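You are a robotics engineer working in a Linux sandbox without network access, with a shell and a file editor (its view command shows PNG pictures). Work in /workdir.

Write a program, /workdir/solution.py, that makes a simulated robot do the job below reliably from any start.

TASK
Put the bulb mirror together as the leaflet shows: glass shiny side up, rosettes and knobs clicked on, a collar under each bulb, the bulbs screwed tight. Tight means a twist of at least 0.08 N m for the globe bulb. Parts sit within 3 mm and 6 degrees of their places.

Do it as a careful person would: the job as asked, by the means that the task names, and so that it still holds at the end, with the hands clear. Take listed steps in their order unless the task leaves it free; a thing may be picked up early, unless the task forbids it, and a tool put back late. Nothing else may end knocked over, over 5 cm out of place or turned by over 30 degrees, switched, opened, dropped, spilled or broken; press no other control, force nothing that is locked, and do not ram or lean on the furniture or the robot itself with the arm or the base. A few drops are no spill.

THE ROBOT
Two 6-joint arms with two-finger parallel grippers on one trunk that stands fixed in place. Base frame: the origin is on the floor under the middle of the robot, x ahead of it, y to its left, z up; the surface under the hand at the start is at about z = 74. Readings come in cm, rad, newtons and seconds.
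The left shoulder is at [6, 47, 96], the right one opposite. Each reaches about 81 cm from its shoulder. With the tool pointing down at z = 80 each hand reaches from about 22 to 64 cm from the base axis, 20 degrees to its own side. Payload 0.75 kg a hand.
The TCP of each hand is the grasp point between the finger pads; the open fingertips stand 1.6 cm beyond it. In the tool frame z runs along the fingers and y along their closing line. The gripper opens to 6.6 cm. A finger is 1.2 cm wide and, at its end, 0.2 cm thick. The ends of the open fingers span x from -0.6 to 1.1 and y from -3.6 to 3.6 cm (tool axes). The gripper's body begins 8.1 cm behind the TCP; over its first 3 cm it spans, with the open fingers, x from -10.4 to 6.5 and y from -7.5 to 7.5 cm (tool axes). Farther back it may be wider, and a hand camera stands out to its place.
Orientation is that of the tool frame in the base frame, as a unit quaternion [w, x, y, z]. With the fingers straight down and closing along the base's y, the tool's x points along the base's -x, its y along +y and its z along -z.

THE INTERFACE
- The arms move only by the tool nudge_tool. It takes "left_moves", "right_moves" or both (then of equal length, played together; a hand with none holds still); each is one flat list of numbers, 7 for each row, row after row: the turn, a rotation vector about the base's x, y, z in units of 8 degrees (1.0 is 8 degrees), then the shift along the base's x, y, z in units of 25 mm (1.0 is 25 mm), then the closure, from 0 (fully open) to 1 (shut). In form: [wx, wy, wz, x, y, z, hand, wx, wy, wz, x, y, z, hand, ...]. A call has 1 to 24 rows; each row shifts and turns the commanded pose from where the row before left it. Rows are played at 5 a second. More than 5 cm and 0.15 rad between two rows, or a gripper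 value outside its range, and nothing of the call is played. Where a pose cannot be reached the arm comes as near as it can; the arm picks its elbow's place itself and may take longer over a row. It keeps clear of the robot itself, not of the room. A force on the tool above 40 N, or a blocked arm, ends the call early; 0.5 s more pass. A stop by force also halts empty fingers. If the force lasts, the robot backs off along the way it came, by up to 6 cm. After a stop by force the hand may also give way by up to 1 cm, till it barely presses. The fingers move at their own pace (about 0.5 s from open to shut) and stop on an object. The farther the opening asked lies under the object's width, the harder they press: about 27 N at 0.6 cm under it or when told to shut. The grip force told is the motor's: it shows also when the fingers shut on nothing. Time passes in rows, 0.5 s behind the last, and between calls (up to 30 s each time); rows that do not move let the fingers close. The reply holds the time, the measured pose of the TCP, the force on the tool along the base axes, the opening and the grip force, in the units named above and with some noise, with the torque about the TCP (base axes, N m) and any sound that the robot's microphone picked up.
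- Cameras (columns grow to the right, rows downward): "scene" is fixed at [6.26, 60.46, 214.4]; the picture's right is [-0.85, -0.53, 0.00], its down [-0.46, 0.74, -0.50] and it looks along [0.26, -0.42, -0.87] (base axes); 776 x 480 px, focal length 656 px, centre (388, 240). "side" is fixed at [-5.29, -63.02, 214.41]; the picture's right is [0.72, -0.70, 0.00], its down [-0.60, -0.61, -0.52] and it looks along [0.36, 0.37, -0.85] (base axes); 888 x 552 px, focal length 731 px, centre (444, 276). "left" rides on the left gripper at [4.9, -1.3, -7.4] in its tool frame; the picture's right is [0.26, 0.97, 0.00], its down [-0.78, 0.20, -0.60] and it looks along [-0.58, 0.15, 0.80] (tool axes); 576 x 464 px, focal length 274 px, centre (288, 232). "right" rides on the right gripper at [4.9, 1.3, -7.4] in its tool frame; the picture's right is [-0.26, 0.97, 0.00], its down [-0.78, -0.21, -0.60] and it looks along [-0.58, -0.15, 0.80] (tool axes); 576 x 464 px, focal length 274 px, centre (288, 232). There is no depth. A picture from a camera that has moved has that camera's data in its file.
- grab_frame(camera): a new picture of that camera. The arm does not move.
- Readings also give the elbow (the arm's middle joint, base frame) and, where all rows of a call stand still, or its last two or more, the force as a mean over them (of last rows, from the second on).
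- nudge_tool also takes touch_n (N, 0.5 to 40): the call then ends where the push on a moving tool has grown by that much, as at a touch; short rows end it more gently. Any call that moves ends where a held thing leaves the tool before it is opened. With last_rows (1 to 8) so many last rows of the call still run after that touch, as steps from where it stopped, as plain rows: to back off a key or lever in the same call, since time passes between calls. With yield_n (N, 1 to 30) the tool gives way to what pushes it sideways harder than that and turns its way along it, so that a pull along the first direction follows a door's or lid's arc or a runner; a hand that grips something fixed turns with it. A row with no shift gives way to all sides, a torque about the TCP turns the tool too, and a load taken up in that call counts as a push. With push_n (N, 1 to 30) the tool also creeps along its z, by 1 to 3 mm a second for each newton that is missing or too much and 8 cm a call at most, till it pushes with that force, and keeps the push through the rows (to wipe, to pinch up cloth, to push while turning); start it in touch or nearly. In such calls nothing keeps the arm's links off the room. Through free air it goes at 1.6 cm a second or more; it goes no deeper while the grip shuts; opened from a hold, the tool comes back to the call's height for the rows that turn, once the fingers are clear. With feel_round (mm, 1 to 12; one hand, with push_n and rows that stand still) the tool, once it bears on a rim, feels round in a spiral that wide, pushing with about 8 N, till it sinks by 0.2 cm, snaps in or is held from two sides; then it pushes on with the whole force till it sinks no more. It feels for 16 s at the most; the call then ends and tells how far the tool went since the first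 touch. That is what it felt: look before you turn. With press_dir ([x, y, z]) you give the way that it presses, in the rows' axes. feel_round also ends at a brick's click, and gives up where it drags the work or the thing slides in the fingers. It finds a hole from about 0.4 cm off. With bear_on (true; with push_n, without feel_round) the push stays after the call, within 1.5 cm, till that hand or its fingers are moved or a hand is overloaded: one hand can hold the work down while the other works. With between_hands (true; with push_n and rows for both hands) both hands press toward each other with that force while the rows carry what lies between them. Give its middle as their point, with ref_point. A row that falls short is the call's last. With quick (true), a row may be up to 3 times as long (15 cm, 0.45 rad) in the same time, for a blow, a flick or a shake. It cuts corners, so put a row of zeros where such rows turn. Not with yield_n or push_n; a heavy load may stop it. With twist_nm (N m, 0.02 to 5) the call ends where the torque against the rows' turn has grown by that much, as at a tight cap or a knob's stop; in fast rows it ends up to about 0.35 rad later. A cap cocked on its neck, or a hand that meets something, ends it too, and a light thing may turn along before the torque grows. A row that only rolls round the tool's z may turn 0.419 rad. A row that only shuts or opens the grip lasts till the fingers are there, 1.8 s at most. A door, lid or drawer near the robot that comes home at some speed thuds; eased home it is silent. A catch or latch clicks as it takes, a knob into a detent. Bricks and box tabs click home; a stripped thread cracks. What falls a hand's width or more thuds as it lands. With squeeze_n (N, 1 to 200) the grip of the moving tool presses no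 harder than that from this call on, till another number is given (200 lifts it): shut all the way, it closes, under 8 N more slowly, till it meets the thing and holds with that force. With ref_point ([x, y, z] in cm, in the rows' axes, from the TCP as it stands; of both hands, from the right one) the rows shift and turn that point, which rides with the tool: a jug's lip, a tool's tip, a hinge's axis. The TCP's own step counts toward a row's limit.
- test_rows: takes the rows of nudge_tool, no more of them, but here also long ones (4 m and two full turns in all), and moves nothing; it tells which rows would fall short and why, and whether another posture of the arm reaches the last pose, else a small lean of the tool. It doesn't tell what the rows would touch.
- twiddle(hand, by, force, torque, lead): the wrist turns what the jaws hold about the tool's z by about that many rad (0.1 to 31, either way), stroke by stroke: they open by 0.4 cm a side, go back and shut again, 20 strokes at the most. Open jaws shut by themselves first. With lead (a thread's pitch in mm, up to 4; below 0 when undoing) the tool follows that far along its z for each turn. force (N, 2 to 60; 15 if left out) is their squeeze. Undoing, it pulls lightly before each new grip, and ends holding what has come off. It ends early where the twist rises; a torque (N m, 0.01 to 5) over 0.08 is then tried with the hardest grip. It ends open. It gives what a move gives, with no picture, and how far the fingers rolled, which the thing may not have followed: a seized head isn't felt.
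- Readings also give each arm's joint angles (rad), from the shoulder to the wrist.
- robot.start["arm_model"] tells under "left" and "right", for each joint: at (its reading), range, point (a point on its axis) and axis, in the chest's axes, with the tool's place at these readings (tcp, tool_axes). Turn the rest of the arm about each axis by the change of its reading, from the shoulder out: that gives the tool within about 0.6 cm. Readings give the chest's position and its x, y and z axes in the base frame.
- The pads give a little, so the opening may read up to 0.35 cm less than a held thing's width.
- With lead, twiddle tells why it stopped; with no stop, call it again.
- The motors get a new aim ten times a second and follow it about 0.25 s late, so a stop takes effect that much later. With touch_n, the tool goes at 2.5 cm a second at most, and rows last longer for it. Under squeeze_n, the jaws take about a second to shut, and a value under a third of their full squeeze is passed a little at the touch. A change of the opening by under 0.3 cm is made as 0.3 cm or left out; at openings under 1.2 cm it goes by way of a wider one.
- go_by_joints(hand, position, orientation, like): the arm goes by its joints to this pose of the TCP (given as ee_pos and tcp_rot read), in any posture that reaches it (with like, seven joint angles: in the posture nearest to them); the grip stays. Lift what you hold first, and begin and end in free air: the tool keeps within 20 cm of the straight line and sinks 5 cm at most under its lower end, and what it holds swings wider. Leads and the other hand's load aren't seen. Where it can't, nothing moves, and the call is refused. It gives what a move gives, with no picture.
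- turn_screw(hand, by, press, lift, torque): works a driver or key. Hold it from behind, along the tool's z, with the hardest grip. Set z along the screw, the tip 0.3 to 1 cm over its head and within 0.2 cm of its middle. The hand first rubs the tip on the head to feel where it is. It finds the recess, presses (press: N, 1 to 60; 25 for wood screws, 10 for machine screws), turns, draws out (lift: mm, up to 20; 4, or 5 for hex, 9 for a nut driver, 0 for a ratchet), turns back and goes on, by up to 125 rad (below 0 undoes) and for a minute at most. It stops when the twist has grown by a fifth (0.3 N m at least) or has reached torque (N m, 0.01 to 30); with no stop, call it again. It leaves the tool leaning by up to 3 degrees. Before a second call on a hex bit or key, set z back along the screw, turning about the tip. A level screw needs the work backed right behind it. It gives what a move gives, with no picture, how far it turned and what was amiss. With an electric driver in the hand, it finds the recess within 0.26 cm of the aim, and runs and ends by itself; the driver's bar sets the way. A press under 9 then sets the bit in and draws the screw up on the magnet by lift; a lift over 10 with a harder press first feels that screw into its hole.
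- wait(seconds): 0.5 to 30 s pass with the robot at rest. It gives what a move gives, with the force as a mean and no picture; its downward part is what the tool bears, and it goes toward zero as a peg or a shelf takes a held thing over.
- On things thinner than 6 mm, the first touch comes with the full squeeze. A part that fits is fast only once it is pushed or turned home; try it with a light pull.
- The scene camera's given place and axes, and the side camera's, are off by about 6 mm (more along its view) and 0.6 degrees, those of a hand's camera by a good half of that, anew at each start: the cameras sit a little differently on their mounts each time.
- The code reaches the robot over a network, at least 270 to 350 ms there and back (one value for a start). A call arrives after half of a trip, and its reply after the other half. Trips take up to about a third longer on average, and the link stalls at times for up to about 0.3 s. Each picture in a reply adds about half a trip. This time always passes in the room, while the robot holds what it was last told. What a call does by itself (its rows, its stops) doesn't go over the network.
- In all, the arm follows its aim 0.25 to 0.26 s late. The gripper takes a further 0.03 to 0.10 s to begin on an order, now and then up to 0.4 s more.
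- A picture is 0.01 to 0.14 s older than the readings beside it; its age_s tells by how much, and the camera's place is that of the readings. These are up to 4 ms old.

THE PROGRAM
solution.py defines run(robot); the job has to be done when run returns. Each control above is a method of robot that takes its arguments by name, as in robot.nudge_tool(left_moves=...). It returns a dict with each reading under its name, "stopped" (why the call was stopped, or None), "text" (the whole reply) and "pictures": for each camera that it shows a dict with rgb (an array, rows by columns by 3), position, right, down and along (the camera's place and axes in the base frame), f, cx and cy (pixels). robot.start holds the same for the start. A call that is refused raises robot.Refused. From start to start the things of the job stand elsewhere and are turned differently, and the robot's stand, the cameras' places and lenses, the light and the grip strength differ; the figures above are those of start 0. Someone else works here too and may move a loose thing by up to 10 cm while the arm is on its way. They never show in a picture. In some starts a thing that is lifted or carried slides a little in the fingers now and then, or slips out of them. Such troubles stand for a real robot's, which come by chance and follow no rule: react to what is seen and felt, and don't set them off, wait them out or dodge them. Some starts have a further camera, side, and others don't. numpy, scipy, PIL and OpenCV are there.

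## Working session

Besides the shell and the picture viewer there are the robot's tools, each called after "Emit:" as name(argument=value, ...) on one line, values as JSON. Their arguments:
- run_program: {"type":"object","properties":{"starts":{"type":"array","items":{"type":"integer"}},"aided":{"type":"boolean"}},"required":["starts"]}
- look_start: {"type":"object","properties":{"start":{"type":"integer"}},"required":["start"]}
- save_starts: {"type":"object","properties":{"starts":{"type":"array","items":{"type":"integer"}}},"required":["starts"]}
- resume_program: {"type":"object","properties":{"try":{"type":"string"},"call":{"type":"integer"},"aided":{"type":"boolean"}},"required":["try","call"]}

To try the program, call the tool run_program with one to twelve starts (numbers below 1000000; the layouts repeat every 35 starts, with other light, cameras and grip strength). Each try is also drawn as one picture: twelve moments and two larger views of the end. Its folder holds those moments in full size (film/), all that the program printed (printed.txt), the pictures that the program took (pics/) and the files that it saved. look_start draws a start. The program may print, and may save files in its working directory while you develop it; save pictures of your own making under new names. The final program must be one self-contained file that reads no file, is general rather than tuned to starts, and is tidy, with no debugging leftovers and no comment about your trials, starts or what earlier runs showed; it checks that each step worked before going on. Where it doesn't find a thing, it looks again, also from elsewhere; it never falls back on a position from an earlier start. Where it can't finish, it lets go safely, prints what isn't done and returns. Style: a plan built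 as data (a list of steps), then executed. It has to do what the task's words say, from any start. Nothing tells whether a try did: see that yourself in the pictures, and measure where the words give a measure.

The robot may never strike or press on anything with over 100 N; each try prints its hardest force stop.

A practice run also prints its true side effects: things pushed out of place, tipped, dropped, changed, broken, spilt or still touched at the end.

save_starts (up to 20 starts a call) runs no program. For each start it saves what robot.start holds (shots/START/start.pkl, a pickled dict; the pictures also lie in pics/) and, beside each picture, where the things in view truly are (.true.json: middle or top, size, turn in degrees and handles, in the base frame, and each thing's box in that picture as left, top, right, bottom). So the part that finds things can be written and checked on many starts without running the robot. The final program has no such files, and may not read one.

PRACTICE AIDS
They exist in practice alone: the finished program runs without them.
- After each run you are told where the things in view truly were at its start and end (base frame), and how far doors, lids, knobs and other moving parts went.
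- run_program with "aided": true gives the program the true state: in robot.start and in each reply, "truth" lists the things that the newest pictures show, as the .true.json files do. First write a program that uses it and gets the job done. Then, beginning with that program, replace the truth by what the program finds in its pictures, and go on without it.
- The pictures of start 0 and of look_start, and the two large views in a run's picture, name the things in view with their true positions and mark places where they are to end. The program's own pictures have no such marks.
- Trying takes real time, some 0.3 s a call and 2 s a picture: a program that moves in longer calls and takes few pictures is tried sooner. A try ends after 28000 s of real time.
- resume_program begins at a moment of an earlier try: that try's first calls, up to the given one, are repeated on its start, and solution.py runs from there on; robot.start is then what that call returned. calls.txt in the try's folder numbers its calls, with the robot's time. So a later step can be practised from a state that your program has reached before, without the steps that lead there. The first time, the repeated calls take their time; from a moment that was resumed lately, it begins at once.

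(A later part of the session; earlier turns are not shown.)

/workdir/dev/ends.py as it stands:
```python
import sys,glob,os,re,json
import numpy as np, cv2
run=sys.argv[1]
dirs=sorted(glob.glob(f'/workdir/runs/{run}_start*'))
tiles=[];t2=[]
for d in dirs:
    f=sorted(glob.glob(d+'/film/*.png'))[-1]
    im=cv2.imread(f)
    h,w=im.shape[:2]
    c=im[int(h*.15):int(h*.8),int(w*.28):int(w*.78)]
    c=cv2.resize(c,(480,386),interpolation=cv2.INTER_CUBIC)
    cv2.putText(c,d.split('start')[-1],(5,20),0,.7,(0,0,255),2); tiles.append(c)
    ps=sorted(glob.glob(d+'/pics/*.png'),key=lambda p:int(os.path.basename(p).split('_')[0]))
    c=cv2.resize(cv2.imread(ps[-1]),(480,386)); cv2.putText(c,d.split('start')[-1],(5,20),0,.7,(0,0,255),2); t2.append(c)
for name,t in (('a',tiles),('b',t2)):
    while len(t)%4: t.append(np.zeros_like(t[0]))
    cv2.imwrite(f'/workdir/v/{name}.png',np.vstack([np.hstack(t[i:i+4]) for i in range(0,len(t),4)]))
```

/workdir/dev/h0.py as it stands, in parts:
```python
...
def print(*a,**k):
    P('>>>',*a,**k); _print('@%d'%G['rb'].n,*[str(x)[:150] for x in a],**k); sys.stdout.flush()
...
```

```bash
cd /workdir; python3 dev/ends.py 050; cat dev/w.py; cat dev/sh.py; cat runs/050_start763/printed.txt; ls runs/050_start763 | head; ls runs/050_start763/pics | head -8; ls runs | tail -70 | tr '\n' ' '
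```

```text
# helpers for harness runs
from vv import *
import core, sys, os
KINDS={k.name:k for k in (BULB,COLLAR,ROSETTE,WHITE_KNOB,ORANGE_KNOB,STAND)}
def rdir(r):
    if os.path.isdir('/workdir/runs/'+r): return '/workdir/runs/'+r
    a,b=r.split('_'); return f'/workdir/runs/{int(a):03d}_start{b}'
def stream(p):
    out=[]
    with open(p,'rb') as f:
        while True:
            try: out.append(pickle.load(f))
            except Exception: return out
def raw_looks(r):
    with open(rdir(r)+'/looks.pkl','rb') as f:
        while True:
            try: yield pickle.load(f)
            except Exception: return
def looks(r,keep=None):
    return list(ilooks(r,keep))
def ilooks(r,keep=None):
    for L in raw_looks(r):
        if keep is not None and not (keep(L) if callable(keep) else L['n'] in keep): continue
        p,R=L['pose']; c=L['centre']
        v=View(dict(rgb=cv2.imdecode(L['jpg'],1),f=L['f'],cx=c[0]+.5,cy=c[1]+.5,position=p,right=R[:,0],down=R[:,1],along=R[:,2]))
        S=L['S']; v.tool=Pose(*L['tool']); fr=S['state']; v.frame=Pose((fr[0],fr[1],0),rot_z(fr[2])); v.tag=L['tag']; v.arm=L['arm']; v.registered=L['reg']; v.n=L['n']; v.S=S; v.truth=L['truth']
        A=S['arms'][L['arm']=='right']; v.opening=A[5]; v.load=A[6] and Part(KINDS[A[6][0]],Pose(*A[6][1]))
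        v.hide([v.tool(s) for s in finger_solids(v.opening)]); yield v
def log(r): return stream(rdir(r)+'/log.pkl')
def label(v):
    im=v.rgb.copy(); cv2.putText(im,'%d %s %s'%(v.n,v.arm[0],'+' if v.registered else '-'),(5,22),0,.7,(255,0,0),2); return im
def calls(r,a,b):
    for n,name,k,rep in log(r):
        if a<=n<=b:
            arms=[x for x in ('left','right') if x+'_moves' in k or k.get('hand')==x]
            s=''
            for x in arms:
                s+=' %s n%d %s w%.2f F%s M%s'%(x[0],len(k.get(x+'_moves',[]))//7,np.array(rep[x+'_ee_pos']),rep[x+'_width'],np.round(rep[x+'_ft_force']),np.array(rep[x+'_moment']))
            print(n,name[:5],'%.1f'%rep.get('t',0),s,{a:b for a,b in k.items() if 'moves' not in a and a not in('position','like','orientation','hand')} or '',rep.get('heard',''),rep['stopped'] or '')
def lsheet(r,ns,cols=3,k=.75,name='a'):
    sheet(name,[label(v) for v in ilooks(r,ns)],cols,k)
class Fake:
    def __init__(s,r): s.start=pickle.load(open(rdir(r)+'/start.pkl','rb'))
def track(r,a,b,name='left',pt=TIP):
    V=looks(r); arm=Arm(Fake(r),name); sl=slice(3,24) if name=='left' else slice(24,45)
    for n,c,k,rep in log(r):
        if a<=n<=b and name+'_moves' in k:
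            v=[v for v in V if v.n<n][-1]; arm.errors=v.S['state'][sl]; arm.read(rep); P=v.frame.inverse()@arm.pose
            print(n,'n%d'%(len(k[name+'_moves'])//7),P(pt),'z',P.R[:,2],'w%.2f'%arm.width,'q',arm.joints,'F',np.round(rep[name+'_ft_force']),rep.get('heard',''),[(np.array(t['centre'])-v.frame.p,t['yaw'],t['tilt']) for t in rep.get('truth',[]) if 'glass' in t['name']] if 0 else '')
def overlay(v,part,size=330,half=None):
    pts=outline(v,v.pose,part.solids)[0]
    if len(part.kind.rim): pts=np.vstack([pts,near_rim(v,part)[0]])
    im=crop(v,part.centre,half or part.kind.radius*1.7,[],size,pts=[pts]); cv2.putText(im,'%d %.2f'%(v.n,part.match),(5,22),0,.7,(0,255,0),2); return im
def loads(r,ns=None,name='a',cols=5):
    ims=[]
    for v in looks(r):
        if v.load and (ns is None or v.n in ns):
            v.hidden[:]=False; g=grips_of(v.load.kind)[0]; s=fit_load(v,v.load,g); ims.append(overlay(v,s.seen_from(v.tool)))
    sheet(name,ims,cols)
def pecks(r,a,b,name,slot):
    V=looks(r); arm=Arm(Fake(r),name); sl=slice(3,24) if name=='left' else slice(24,45)
    v=[v for v in V if v.n<=a][-1]; v.hidden[:]=False; load=fit_load(v,v.load,grips_of(v.load.kind)[0]); arm.errors=v.S['state'][sl]
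    for n,c,k,rep in log(r):
        if a<=n<=b and name+'_moves' in k:
            arm.read(rep); P=v.frame.inverse()@arm.pose; d=(P(load.pose.p)-(*slot.at,slot.top))*10; az=heading(P.R[:,0]*-1)
            print(n,'n%d'%(len(k[name+'_moves'])//7),np.round(rot_z(az).T@d,1),'tilt %.1f'%(angle_between(P.R@load.axis,UP)/DEG),np.round(rep[name+'_ft_force']),rep.get('heard',''))
def tensions(r,a,b,name,show=True):
    V=looks(r); arm=Arm(Fake(r),name); v=[v for v in V if v.n<=a][-1]; A=v.S['arms'][name=='right']; cmd=A[0].copy(); q0=A[4]; P=arm.forward(cmd); out=[]
    for n,c,k,rep in log(r):
        if v.n<n<=b and name+'_moves' in k:
            c0=cmd.copy(); rows=np.reshape(k[name+'_moves'],(-1,7))
            for row in rows:
                P=P.moved(np.r_[row[3:6]*2.5,row[:3]*8*DEG])
                for _ in range(3): cmd=cmd+np.linalg.solve(arm.jacobian(cmd),arm.forward(cmd).step_to(P))
            arm.read(rep); out.append((n,len(rows),cmd-c0,arm.joints-q0,cmd-arm.joints-arm.sag(arm.joints),np.array(rep[name+'_ft_force']),arm.joints.copy()))
            if n>=a and show: print(n,'n%d'%len(rows),'dc',np.round((cmd-c0)*1000,1)[:3],'dq',np.round((arm.joints-q0)*1000,1),'T',np.round(out[-1][4]*1000,1))
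            q0=arm.joints.copy()
    return out
def truth_err(v,part):
    T=[t for t in (v.truth or []) if part.kind.name in t['name'] and 'frame' not in t['name'] and (part.kind.name!='bulb' or 'globe' in t['name'])]
    c=part.pose((0,0,part.kind.height/2)); t=min(T,key=lambda t:norm(t['centre']-c)); return (c-t['centre'])*10
def moves(r,name='frame',tol=.15):
    last=None
    for n,c,k,rep in log(r):
        for t in rep.get('truth') or []:
            if name in t['name']:
                cur=np.r_[t['centre'],t['yaw']*.25]
                if last is None or abs(cur-last).max()>tol: print(n,t['centre'],t['yaw'],end=' | '); last=cur
    print()
def job_at(r,step):
    n,S=pickle.load(open(rdir(r)+'/cp%d.pkl'%step,'rb')); job=Assembler(Fake(r)); T=job.table; up=lambda t: None if t is None else Pose(*t)
    job.eyes.state=S['state']; job.eyes.spread=S['spread']; T.floor=S['floor']; T.loose=[Part(KINDS[n],up(p),m) for n,p,m in S['loose']]
    T.placed={ALL_SLOTS[i]:z for i,z in S['placed'].items()}; T.fast={ALL_SLOTS[i] for i in S.get('fast',[])}; T.loose_glass=up(S['glass']); T.rack=up(S['rack']); T.glass_seated=S.get('seated',bool(S['placed']))
    for a,(c,b,cl,ast,q,w,l) in zip(job.arms,S['arms']):
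        a.command,a.bias,a.closure,a.astray,a.joints,a.width=c,b,cl,ast,q,w; a.errors=job.eyes.state[job.eyes.slots[a.name]]
    return job
def lean_of(g): return np.arctan2(-g.pose.R[2,0],-g.pose.R[2,2])/DEG
def heightmap(job,name='a',ground=None):
    h=(ground or job.table.ground()).heights; im=cv2.applyColorMap((np.clip((h-74)/10,0,1)**.5*255).astype(np.uint8),cv2.COLORMAP_TURBO)[::-1,::-1,::-1]
    return np.ascontiguousarray(im)
def restore(job,S):
    T=job.table; up=lambda t: None if t is None else Pose(*t)
    job.eyes.state=S['state'].copy(); job.eyes.spread=S['spread'].astype(float); job.eyes.spread=(job.eyes.spread+job.eyes.spread.T)/2+np.eye(45)*1e-9; T.loose=[Part(KINDS[n],up(p),m) for n,p,m in S['loose']]
    T.placed={ALL_SLOTS[i]:z for i,z in S['placed'].items()}; T.fast={ALL_SLOTS[i] for i in S.get('fast',[])}; T.loose_glass=up(S['glass']); T.rack=up(S['rack']); T.glass_seated=S.get('seated',bool(S['placed']))
    for a,(c,b,cl,ast,q,w,l) in zip(job.arms,S['arms']):
        a.command,a.bias,a.closure,a.astray,a.joints,a.width=c,b,cl,ast,q,w; a.errors=job.eyes.state[job.eyes.slots[a.name]]; a.load=l and Part(KINDS[l[0]],up(l[1]))
def relook(job,L,shift=(0,0,0),doubt=0):
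    restore(job,L['S']); arm=job.arms[L['arm']=='right']; E=job.eyes; E.state[:3]+=shift; E.doubt_frame(doubt)
    P=arm.forward(arm.joints)@E.mounts[arm.name]; c=L['centre']
    E.grab=lambda name: View(dict(rgb=cv2.imdecode(L['jpg'],1),f=L['f'],cx=c[0]+.5,cy=c[1]+.5,position=P.p,right=P.R[:,0],down=P.R[:,1],along=P.R[:,2]))
    v=job.look(arm); v.n=L['n']; v.arm=L['arm']; v.frame=E.frame; return v,arm
def short(k): return k.replace('the ','').replace(' at ','').replace('screw tight','T').replace('set ','').replace('.0','').replace(' 14.8)','L').replace(' -14.8)','R').replace(' 10.1)','L').replace(' -10.1)','R')[:16]
def marks_image(job,v,arm):
    im=v.rgb.copy(); M=job.table.landmarks(v,[arm.load.seen_from(v.tool)] if arm.load else [])
    for m,col in zip(M,((255,0,0),(0,255,0))):
        for p in m.outline(job.eyes.frame.inverse()@v.pose)[1]: cv2.circle(im,tuple((p*8).round().astype(int)),8,col,-1,cv2.LINE_AA,3)
    cv2.putText(im,'%d %s %s'%(v.n,v.arm[0],'+' if v.registered else '-'),(5,22),0,.7,(255,0,0),2); return im
import sys,glob,cv2,numpy as np
# sh.py run name cols n...
run,name,cols=sys.argv[1],sys.argv[2],int(sys.argv[3]); T=[]
W=1320//cols
for n in sys.argv[4:]:
    p=glob.glob(f'/workdir/runs/{run}/pics/{int(n):03d}_*.png')[0]; im=cv2.resize(cv2.imread(p),(W,int(W*464/576)),interpolation=cv2.INTER_AREA)
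    cv2.putText(im,p.split('/')[-1][:-4],(5,20),0,.6,(0,0,255),2); T.append(im)
while len(T)%cols: T.append(np.zeros_like(T[0]))
cv2.imwrite(f'/workdir/v/{name}.png',np.vstack([np.hstack(T[i:i+cols]) for i in range(0,len(T),cols)]))
set the rosette at (12.6, -10.1): the fingers did not close on the rosette
set the bulb at (2.5, 14.8): stopped in row 6 (left hand): the held thing left the tool; the commanded pose is now the measured one
set the bulb at (2.5, 14.8): stopped in row 7 (right hand): the held thing left the tool; the commanded pose is now the measured one
set the bulb at (2.5, 14.8): stopped in row 5 (left hand): the held thing left the tool; the commanded pose is now the measured one
set the bulb at (2.5, 14.8): the left hand does not come clear
screw tight the bulb at (2.5, 14.8): the left hand does not come clear
screw tight the bulb at (2.5, 14.8): the bulb is not at its place
set the bulb at (2.5, 14.8): stopped in row 6 (left hand): the held thing left the tool; the commanded pose is now the measured one
set the bulb at (2.5, 14.8): stopped in row 8 (left hand): the held thing left the tool; the commanded pose is now the measured one
set the bulb at (2.5, 14.8): stopped in row 6 (left hand): the held thing left the tool; the commanded pose is now the measured one
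set the orange knob at (-12.0, -4.5): the orange knob is no longer where it was
set the orange knob at (-12.0, -4.5): no orange knob is within reach
set the orange knob at (-12.0, -4.5): no orange knob is within reach
set the orange knob at (-12.0, -4.5): no orange knob is within reach
set the orange knob at (-12.0, -4.5): no orange knob is within reach
set the orange knob at (-12.0, -4.5): no orange knob is within reach
set the orange knob at (-12.0, -4.5): no orange knob is within reach
set the orange knob at (-12.0, -4.5): no orange knob is within reach
Not done: set the orange knob at (-12.0, -4.5); click on the orange knob at (-12.0, -4.5)
calls.txt
film
film.png
pics
printed.txt
solution.py
000_left.json
000_left.png
000_right.json
000_right.png
000_scene.json
000_scene.png
000_side.json
000_side.png
044_start202 044_start205 044_start207 044_start208 044_start209 044_start216 045_start700 045_start701 045_start702 045_start703 045_start704 045_start705 045_start707 045_start708 045_start709 045_start712 045_start713 045_start729 046_start185 046_start195 046_start196 046_start199 046_start202 046_start205 046_start207 046_start208 046_start209 046_start216 046_start702 046_start703 047_start108 047_start143 047_start178 047_start213 048_start108 048_start143 048_start178 048_start213 048_start221 048_start227 048_start232 048_start234 048_start236 048_start238 048_start239 048_start240 049_start108 049_start143 049_start178 049_start213 049_start221 049_start227 049_start232 049_start234 049_start238 049_start239 049_start240 049_start256 050_start738 050_start749 050_start750 050_start751 050_start752 050_start753 050_start757 050_start758 050_start760 050_start761 050_start763 050_start766 
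```

View /workdir/v/a.png

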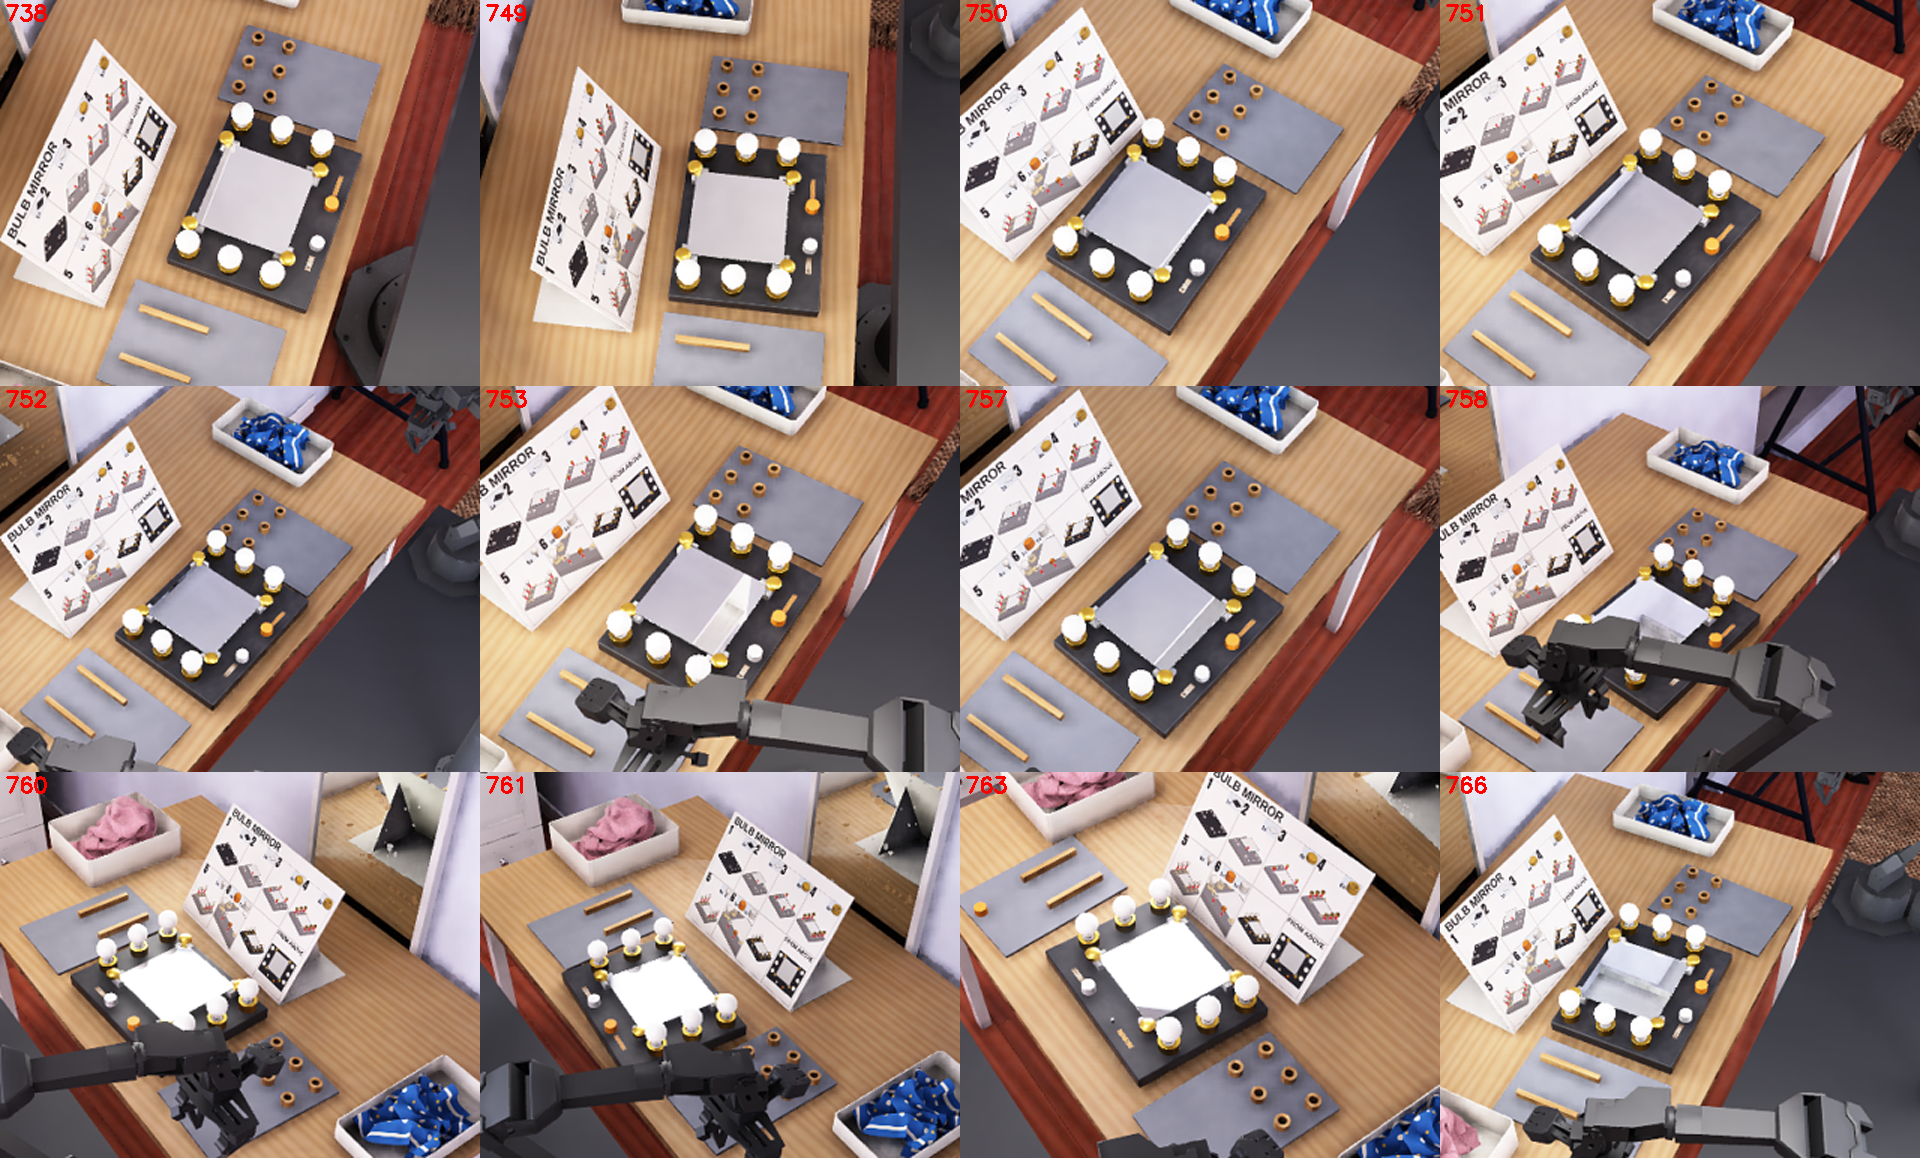

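View /workdir/v/b.png

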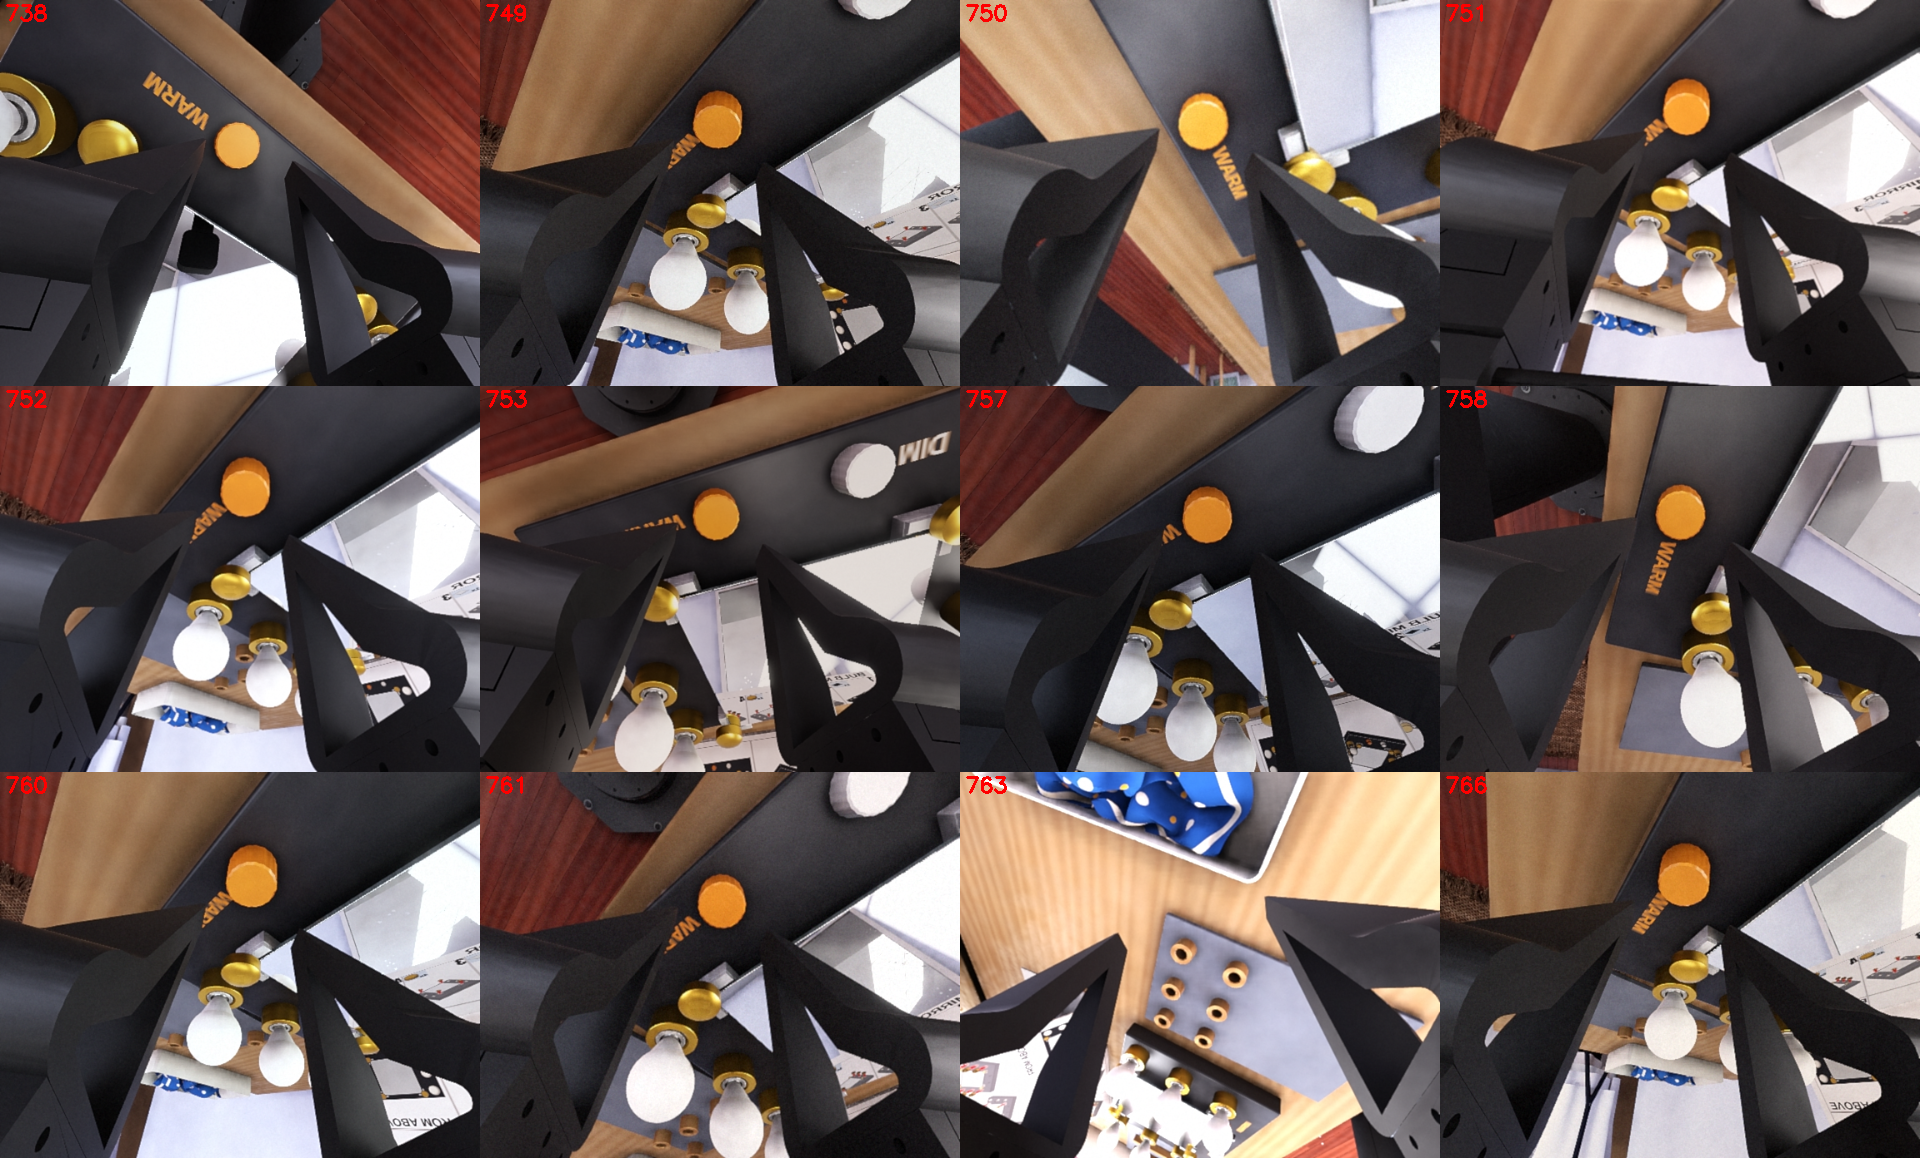

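```bash
cd /workdir; for d in runs/050_*; do echo "== $d"; cut -c1-170 $d/printed.txt; done
```

```text
== runs/050_start738
set the bulb at (-6.0, -14.8): no bulb is within reach
The mirror is put together.
== runs/050_start749
set the rosette at (12.6, 10.1): the rosette is no longer where it was
The mirror is put together.
== runs/050_start750
The mirror is put together.
== runs/050_start751
set the rosette at (-7.6, -10.1): the rosette is no longer where it was
The mirror is put together.
== runs/050_start752
The mirror is put together.
== runs/050_start753
The mirror is put together.
== runs/050_start757
set the collar at (2.5, -14.8): the collar is no longer where it was
set the bulb at (-6.0, -14.8): no bulb is within reach
The mirror is put together.
== runs/050_start758
The mirror is put together.
== runs/050_start760
The mirror is put together.
== runs/050_start761
The mirror is put together.
== runs/050_start763
set the rosette at (12.6, -10.1): the fingers did not close on the rosette
set the bulb at (2.5, 14.8): stopped in row 6 (left hand): the held thing left the tool; the commanded pose is now the measured one
set the bulb at (2.5, 14.8): stopped in row 7 (right hand): the held thing left the tool; the commanded pose is now the measured one
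set the bulb at (2.5, 14.8): stopped in row 5 (left hand): the held thing left the tool; the commanded pose is now the measured one
set the bulb at (2.5, 14.8): the left hand does not come clear
screw tight the bulb at (2.5, 14.8): the left hand does not come clear
screw tight the bulb at (2.5, 14.8): the bulb is not at its place
set the bulb at (2.5, 14.8): stopped in row 6 (left hand): the held thing left the tool; the commanded pose is now the measured one
set the bulb at (2.5, 14.8): stopped in row 8 (left hand): the held thing left the tool; the commanded pose is now the measured one
set the bulb at (2.5, 14.8): stopped in row 6 (left hand): the held thing left the tool; the commanded pose is now the measured one
set the orange knob at (-12.0, -4.5): the orange knob is no longer where it was
set the orange knob at (-12.0, -4.5): no orange knob is within reach
set the orange knob at (-12.0, -4.5): no orange knob is within reach
set the orange knob at (-12.0, -4.5): no orange knob is within reach
set the orange knob at (-12.0, -4.5): no orange knob is within reach
set the orange knob at (-12.0, -4.5): no orange knob is within reach
set the orange knob at (-12.0, -4.5): no orange knob is within reach
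set the orange knob at (-12.0, -4.5): no orange knob is within reach
Not done: set the orange knob at (-12.0, -4.5); click on the orange knob at (-12.0, -4.5)
== runs/050_start766
The mirror is put together.
```

```bash
cd /workdir; python3 dev/sh.py 050_start763 a 4 1897 1910 1918 182 190 200 211 1890; ls runs/050_start763/pics | grep png | sed -n '1,60p' | tr '\n' ' '; cat runs/050_start763/pics/1897_left.json; cat dev/vv.py; cat dev/src/d_eyes.py
```

```text
000_left.png 000_right.png 000_scene.png 000_side.png 003_left.png 006_left.png 009_right.png 012_right.png 013_scene.png 017_left.png 019_left.png 022_left.png 024_left.png 027_left.png 031_left.png 035_right.png 038_right.png 040_right.png 043_right.png 045_right.png 049_right.png 053_left.png 056_left.png 058_left.png 061_left.png 064_left.png 068_right.png 070_right.png 073_right.png 075_right.png 078_right.png 080_right.png 083_right.png 087_right.png 091_right.png 093_right.png 096_right.png 098_right.png 1001_right.png 1003_right.png 1006_left.png 1008_left.png 100_right.png 1010_left.png 1012_left.png 1014_left.png 1018_right.png 1020_right.png 1022_right.png 1024_right.png 1027_left.png 1029_left.png 1031_left.png 1033_left.png 1035_left.png 103_right.png 1041_left.png 1050_left.png 1053_right.png 1055_right.png {"position": [32.26, 28.57, 88.75], "right": [-0.887, 0.4591, -0.0492], "down": [0.2104, 0.4968, 0.8419], "along": [0.411, 0.7365, -0.5373], "f": 274.0, "cx": 288.0, "cy": 232.0, "age_s": 0.051}from u import *
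from core import *
np.set_printoptions(precision=2,suppress=True,linewidth=170)
def views(run):
    out=[]
    for tag,name,rgb,f,c,p,R,tp,tR,fr,reg,w,others in pickle.load(open(f'/workdir/runs/{run}/views.pkl','rb')):
        v=View(dict(rgb=rgb,f=f,cx=c[0]+.5,cy=c[1]+.5,position=p,right=R[:,0],down=R[:,1],along=R[:,2]))
        v.tool=Pose(tp,tR); v.frame=Pose((fr[0],fr[1],0),rot_z(fr[2])); v.tag=tag; v.arm=name; v.registered=reg; v.opening=w; v.others=others
        out.append(v)
    return out
def crop(v,at,half,lines=(),size=400,gain=1,pts=()):
    c,d=v.project(np.asarray(at,float)); h=half*v.f/d; k=size/(2*h)
    M=np.array([[k,0,size/2-k*c[0]],[0,k,size/2-k*c[1]]])
    im=cv2.warpAffine(v.rgb,M,(size,size),flags=cv2.INTER_CUBIC)
    if gain!=1: im=(255*(im/255.)**(1/gain)).astype(np.uint8)
    for L in lines:
        p=v.project(L)[0]*k+M[:,2]
        cv2.polylines(im,[(p*8).round().astype(np.int32)],True,(0,255,0),1,cv2.LINE_AA,3)
    for P in pts:
        for p in v.project(np.reshape(P,(-1,3)))[0]*k+M[:,2]: cv2.circle(im,tuple((p*8).round().astype(int)),8,(255,0,0),-1,cv2.LINE_AA,3)
    return im
def tri(pairs):
    A=np.zeros((3,3)); b=np.zeros(3)
    for v,px in pairs:
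        r=v.ray(px); M=np.eye(3)-np.outer(r,r); A+=M; b+=M@v.pose.p
    return np.linalg.solve(A,b)

# ---------------------------------------------------------------- calibration

FRAME_SPREAD = np.array([2.0, 2.0, 2 * DEG])
ARM_SPREAD = np.array([*np.array([1, 1, 1, 3, 2, 3]) * DEG, *np.array([.06, .12, .4]) * DEG,
                       .3, .3, .3, *[.4 * DEG] * 3, .35, .35, .5, *[.4 * DEG] * 3])
PICTURE_SPREAD = np.diag(np.array([.025, .025, .025, .001, .001, .001]) ** 2)


class Eyes:
    """Takes pictures and keeps a Kalman estimate of the frame's place and of both arms' errors."""

    def __init__(self, robot, arms):
        self.robot, self.arms = robot, arms
        self.state = np.zeros(45)
        self.spread = np.diag(np.concatenate([FRAME_SPREAD, ARM_SPREAD, ARM_SPREAD]) ** 2)
        self.in_doubt = True
        self.slots = {"left": slice(3, 24), "right": slice(24, 45)}
        self.mounts = {name: arm.reading.inverse() @ View(robot.start["pictures"][name]).told
                       for name, arm in arms.items()}

    @property
    def frame(self):
        return self.frame_at(self.state)

    @staticmethod
    def frame_at(state):
        return Pose((state[0], state[1], 0), rot_z(state[2]))

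    def mount(self, name, state=None):
        return self.mounts[name].moved((self.state if state is None else state)[self.slots[name]][15:])

    def guess_frame(self, place):
        """Forgets where the frame was, and takes it to be at about this x, y and turn."""
        self.state[:3], self.spread[:3], self.spread[:, :3] = place, 0, 0
        self.spread[:3, :3] = np.diag(FRAME_SPREAD ** 2)
        self.in_doubt = True

    def doubt_frame(self, shift):
        self.spread[:3, :3] += np.diag([shift, shift, shift / 15]) ** 2
        self.in_doubt |= bool(shift)

    def rates(self, predict, indices):
        pose = predict(self.state)
        rates = np.zeros((6, len(self.state)))
        for i in indices:
            state = self.state.copy()
            state[i] += 1e-4
            rates[:, i] = pose.step_to(predict(state)) / 1e-4
        return rates

    def update(self, predict, indices, seen, noise):
        """Takes in that predict(state) was seen at a pose, with this covariance."""
        before = self.state
        for _ in range(2):
            rates = self.rates(predict, indices)
            gain = self.spread @ rates.T @ np.linalg.inv(rates @ self.spread @ rates.T + noise)
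            self.state = before + gain @ (predict(self.state).step_to(seen) + rates @ (self.state - before))
        self.spread = self.spread - gain @ rates @ self.spread
        self.spread = (self.spread + self.spread.T) / 2
        for name, arm in self.arms.items():
            arm.errors = self.state[self.slots[name]]

    def measured(self, fit, start, spread):
        """The pose and covariance that the edges alone give, with the prior taken out again."""
        information = fit.information + np.linalg.inv(spread) * 1e-3
        noise = np.linalg.inv(information)
        return start.moved(fit.step + noise @ np.linalg.solve(spread, fit.step) * .999), noise

    def calibrate_mount(self, arm, views):
        """Finds how the camera sits on the hand from the fingers' edges; views are (view, opening) pairs."""
        indices = range(self.slots[arm.name].start + 15, self.slots[arm.name].stop)
        start, spread = self.mount(arm.name), self.spread[np.ix_(indices, indices)]
        edges = joined([camera_edges(view, view.colour.max(2), start, partial(finger_outline, view, width))
                        for view, width in views])
        fits = [fit_pose(edges, spread, (14, 10, 6, 4, 3, 2, 2), np.array([x, y, 0, 0, 0, 0]), 15)
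                for x in (0, -.45, .45) for y in (0, -.45, .45)]
        fit = max(fits, key=lambda f: f.share)
        if fit.share > .6:
            seen, noise = self.measured(fit, start, spread)
            self.update(lambda state: self.mount(arm.name, state), indices, seen,
                        noise + np.diag([.03, .02, .04, .002, .002, .002]) ** 2)
        return fit.share > .6

    def grab(self, camera):
        return View(self.robot.grab_frame(camera=camera)["pictures"][camera])

    def look(self, arm, landmarks=None):
        """A picture of a hand's camera, posed in the true world, and corrected by the marks that landmarks(view) gives."""
        view = self.grab(arm.name)
        name, slot, q = arm.name, self.slots[arm.name], arm.joints.copy()
        drift = arm.forward(q).inverse() @ view.told @ self.mounts[name].inverse()

        def predict(state):
            return self.frame_at(state).inverse() @ arm.true_pose(q, state[slot]) @ drift @ self.mount(name, state)

        def place(camera):
            view.pose = self.frame @ camera
            view.tool = view.pose @ self.mount(name).inverse()

        place(predict(self.state))
        view.hide([view.tool(solid) for solid in finger_solids(arm.width)])
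        camera = landmarks and self.register(landmarks(view), predict, [0, 1, 2, *range(slot.start, slot.stop)])
        if camera:
            place(camera)
        view.registered = bool(camera)
        return view

    def register(self, marks, predict, indices):
        """Fits a picture to the frame's marks and learns from it; gives the camera's pose in the frame's axes, or None."""
        start, rates = predict(self.state), self.rates(predict, indices)
        spread = rates @ self.spread @ rates.T + PICTURE_SPREAD
        edges = joined([partial(some.edges, start) for some in marks])
        slopes = edges(np.zeros(6), 2)[0]
        if len(slopes) < 40:
            return None
        doubt = np.sqrt(np.einsum("ij,jk,ik->i", slopes, spread, slopes)).mean()
        step, pitch = slide_marks(marks, start, spread)
        fits = [fit_pose(edges, spread, (2 * pitch, pitch + 2, 4, 3, 2, 2), step)]
        if doubt > 6 and (step := catch_frame(marks[0].view, start, spread, np.clip(4 * doubt, 15, 70))) is not None:
            fits.append(fit_pose(edges, spread, (6, 4, 3, 2, 2), step))
        fit = max(fits, key=lambda fit: fit.share * fit.count)
        if fit.share < .6 or fit.count < 28 + 3 * doubt:
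            return None
        seen, noise = self.measured(fit, start, spread)
        self.update(predict, indices, seen, noise + PICTURE_SPREAD)
        self.in_doubt = False
        return start.moved(fit.step)Traceback (most recent call last):
  File "/workdir/dev/sh.py", line 6, in <module>
    p=glob.glob(f'/workdir/runs/{run}/pics/{int(n):03d}_*.png')[0]; im=cv2.resize(cv2.imread(p),(W,int(W*464/576)),interpolation=cv2.INTER_AREA)
      ~~~~~~~~~~~~~~~~~~~~~~~~~~~~~~~~~~~~~~~~~~~~~~~~~~~~~~~~~^^^
IndexError: list index out of range
```

```bash
cd /workdir; ls runs/050_start763/pics | grep png | sort -n | awk -F_ '{printf "%s%s ",$1,substr($2,1,1)}' | cut -c1-2600; python3 dev/sh.py 050_start763 a 4 053 056 058 061 064 1897 1910 1918
```

```text
000l 000r 000s 000s 003l 006l 009r 012r 013s 017l 019l 022l 024l 027l 031l 035r 038r 040r 043r 045r 049r 053l 056l 058l 061l 064l 068r 070r 073r 075r 078r 080r 083r 087r 091r 093r 096r 098r 100r 103r 105r 107r 111l 114l 117l 145l 147l 150r 153r 156l 163l 165l 167l 179l 182l 194l 197r 200l 203l 205l 207l 209l 211l 218l 220l 226l 230r 237r 239r 241r 254r 258l 265l 267l 269l 279l 281l 287l 291l 293l 304l 307r 313r 315r 321r 325l 330l 332l 334l 343l 347r 353r 355r 357r 366r 369r 374r 376r 382r 386l 391l 393l 395l 405l 409r 414r 416r 418r 426r 428r 434r 436r 442r 445l 450l 452l 454l 464l 467r 472r 474r 476r 487r 490l 492l 495r 497r 499r 505r 507r 509r 515r 519r 521r 524l 531l 533l 535l 543l 547l 549l 628l 631r 638r 640r 642r 651r 655r 657r 715r 718r 723r 725r 731r 733r 735r 737r 742r 744r 746r 751r 755r 757r 761l 767l 776l 779r 781r 783r 785r 787r 789r 791r 793r 796r 799r 801r 803r 805r 807r 809r 812l 814l 817r 819r 821r 823r 825r 827r 829r 831r 835l 837l 839l 842r 844r 846r 849l 851l 853l 855l 857l 860r 862r 864r 866r 868r 870r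 873r 879r 881r 887r 889r 891r 893r 898r 900r 902r 926r 937l 940r 942r 944r 946r 948r 950r 952r 954r 957r 960r 962r 964r 966r 970l 972l 975r 977r 979r 981r 983r 985r 988l 990l 992l 994l 996l 999r 1001r 1003r 1006l 1008l 1010l 1012l 1014l 1018r 1020r 1022r 1024r 1027l 1029l 1031l 1033l 1035l 1041l 1050l 1053r 1055r 1057r 1059r 1061r 1063r 1065r 1067r 1071r 1074r 1076r 1078r 1080r 1083l 1085l 1088r 1090r 1092r 1094r 1096r 1098r 1101l 1103l 1105l 1107l 1109l 1112r 1114r 1117r 1120l 1122l 1124l 1126l 1128l 1131r 1133r 1136l 1138l 1141r 1143r 1146l 1148l 1150l 1155l 1157l 1159l 1168l 1193l 1196r 1198s 1200l 1202l 1205r 1207r 1210l 1212l 1214l 1221l 1224r 1226r 1228r 1230r 1232r 1234r 1236r 1238r 1241r 1244r 1246r 1248r 1251l 1254l 1257r 1259r 1261r 1263r 1265r 1268l 1270l 1272l 1277l 1286l 1289r 1291r 1293r 1295r 1297r 1299r 1301r 1303r 1306r 1309r 1312r 1314r 1317l 1319l 1322r 1324r 1326r 1328r 1330r 1333l 1335l 1337l 1339l 1341l 1344r 1346r 1348r 1351l 1353l 1355l 1357l 1359l 1362r 1364r 1366r 1369l 1371l 1374l 1381l 1390l 1393r 1395r 1397r 1399r 1401r 1403r 1405r 1407r 1410r 1413r 1415r 1417r 1420l 1422l 1425r 1427r 1430l 1432l 1435r 1437r 1439r 1443l 1448l 1457l 1460r 1462r 1464r 1466r 1468r 1470r 1472r 1474r 1477r 1480r 1482r 1484r 1487l 1489l 1492r 1494r 1496r 1498r 1500r 1503l 1505l 1507l 1514l 1516l 1518l 1524l 1528l 1530l 1582l 1585r 1592r 1594r 1600r 1602r 1604r 1606r 1613r 1615r 1617r 1624r 1628r 1630r 1683r 1687l 1694l 1697l 1699l 1707l 1711l 1713l 1715l 1768l 1771r 1778r 1781r 1787r 1789r 1791r 1794r 1799r 1801r 1803r 1809r 181
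```

View /workdir/v/a.png

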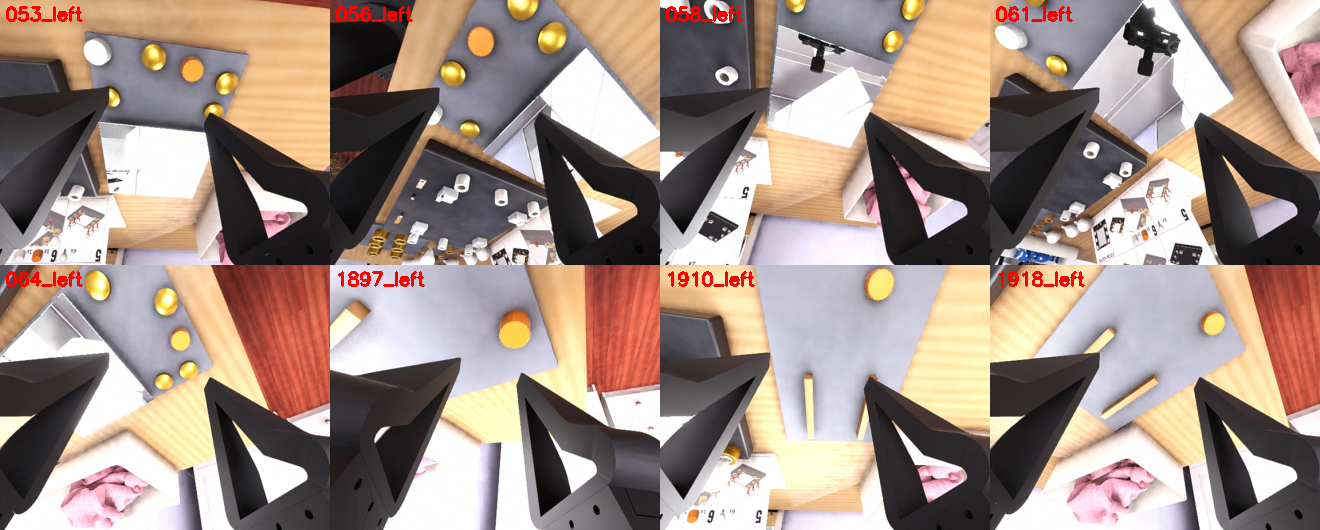

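```bash
cd /workdir; python3 dev/sh.py 050_start763 a 4 156 163 182 194 203 205 207 209 211 218 220 258; sed -n '176,222p' runs/050_start763/calls.txt | cut -c1-150
cat > dev/q70.py <<'E'
from vv import *
import glob
def px(n,x,y,r=4):
    p=glob.glob(f'/workdir/runs/050_start763/pics/{n:03d}_*.png')[0]; im=cv2.imread(p)[...,::-1].astype(float)
    x,y=int(x*576/330),int(y*576/330); c=im[y-r:y+r+1,x-r:x+r+1].reshape(-1,3).mean(0); R,G,B=c
    yel=(G-B)/(G+B+12); warm=(R-G)/(R+G+12); print(n,c,'yellow %.2f warm %.2f redness %.2f'%(yel,warm,warm/yel))
px(53,193,70);px(56,151,42);px(64,180,75);px(1897,185,68);px(1897,185,50,2);px(1910,219,20);px(1918,223,57)
print('ros');px(53,153,57);px(53,226,84);px(56,222,39);px(64,165,36);px(64,97,20)
print('wood');px(53,280,80);px(1897,210,140);px(1910,280,60);px(1918,200,140);px(1918,105,80,1)
E
cd dev; python3 q70.py
```

```text
176 384.9 s grab_frame
177 386.5 s nudge_tool
178 387.7 s nudge_tool
179 389.7 s nudge_tool
180 391.2 s nudge_tool
181 393.5 s nudge_tool
182 393.8 s grab_frame
183 396.8 s nudge_tool
184 397.1 s grab_frame
185 398.9 s nudge_tool
186 400.2 s nudge_tool
187 401.4 s nudge_tool
188 403.1 s nudge_tool
189 405.1 s nudge_tool
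190 405.4 s grab_frame
191 410.4 s nudge_tool
192 415.5 s nudge_tool
193 415.8 s grab_frame
194 417.5 s nudge_tool
195 418.8 s nudge_tool
196 420.3 s nudge_tool
197 422.1 s nudge_tool
198 423.6 s nudge_tool
199 425.9 s nudge_tool
200 426.2 s grab_frame
201 429.9 s nudge_tool
202 430.2 s grab_frame
203 431.8 s nudge_tool
204 432.2 s grab_frame
205 433.7 s nudge_tool
206 435.0 s nudge_tool
207 437.0 s nudge_tool
208 438.2 s nudge_tool
209 439.6 s nudge_tool
210 441.0 s nudge_tool
211 442.2 s nudge_tool
212 443.5 s nudge_tool
213 444.8 s nudge_tool
214 446.5 s nudge_tool
215 448.5 s nudge_tool
216 448.9 s grab_frame
217 454.8 s nudge_tool
218 458.8 s nudge_tool
219 459.1 s grab_frame
220 460.8 s nudge_tool
221 462.1 s nudge_tool
222 463.4 s nudge_tool
53 [254.32 178.84  67.63] yellow 0.43 warm 0.17 redness 0.39
56 [254.7  175.73  74.31] yellow 0.39 warm 0.18 redness 0.46
64 [254.49 234.64 108.02] yellow 0.36 warm 0.04 redness 0.11
1897 [254.75 210.84  77.53] yellow 0.44 warm 0.09 redness 0.21
1897 [210.96 108.52  36.48] yellow 0.46 warm 0.31 redness 0.67
1910 [254.67 236.77 126.72] yellow 0.29 warm 0.04 redness 0.12
1918 [254.53 236.02 122.67] yellow 0.31 warm 0.04 redness 0.12
ros
53 [252.14 234.09 107.99] yellow 0.36 warm 0.04 redness 0.10
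53 [252.93 237.12 124.17] yellow 0.30 warm 0.03 redness 0.10
56 [254.58 245.86 133.2 ] yellow 0.29 warm 0.02 redness 0.06
64 [254.74 254.58 201.16] yellow 0.11 warm 0.00 redness 0.00
64 [254.64 251.65 160.53] yellow 0.21 warm 0.01 redness 0.03
wood
53 [243.41 192.58 135.91] yellow 0.17 warm 0.11 redness 0.68
1897 [73.63 68.93 70.89] yellow -0.01 warm 0.03 redness -2.35
1910 [254.48 227.54 170.88] yellow 0.14 warm 0.05 redness 0.39
1918 [254.59 231.17 173.07] yellow 0.14 warm 0.05 redness 0.34
1918 [254.56 232.11 167.11] yellow 0.16 warm 0.05 redness 0.28
```

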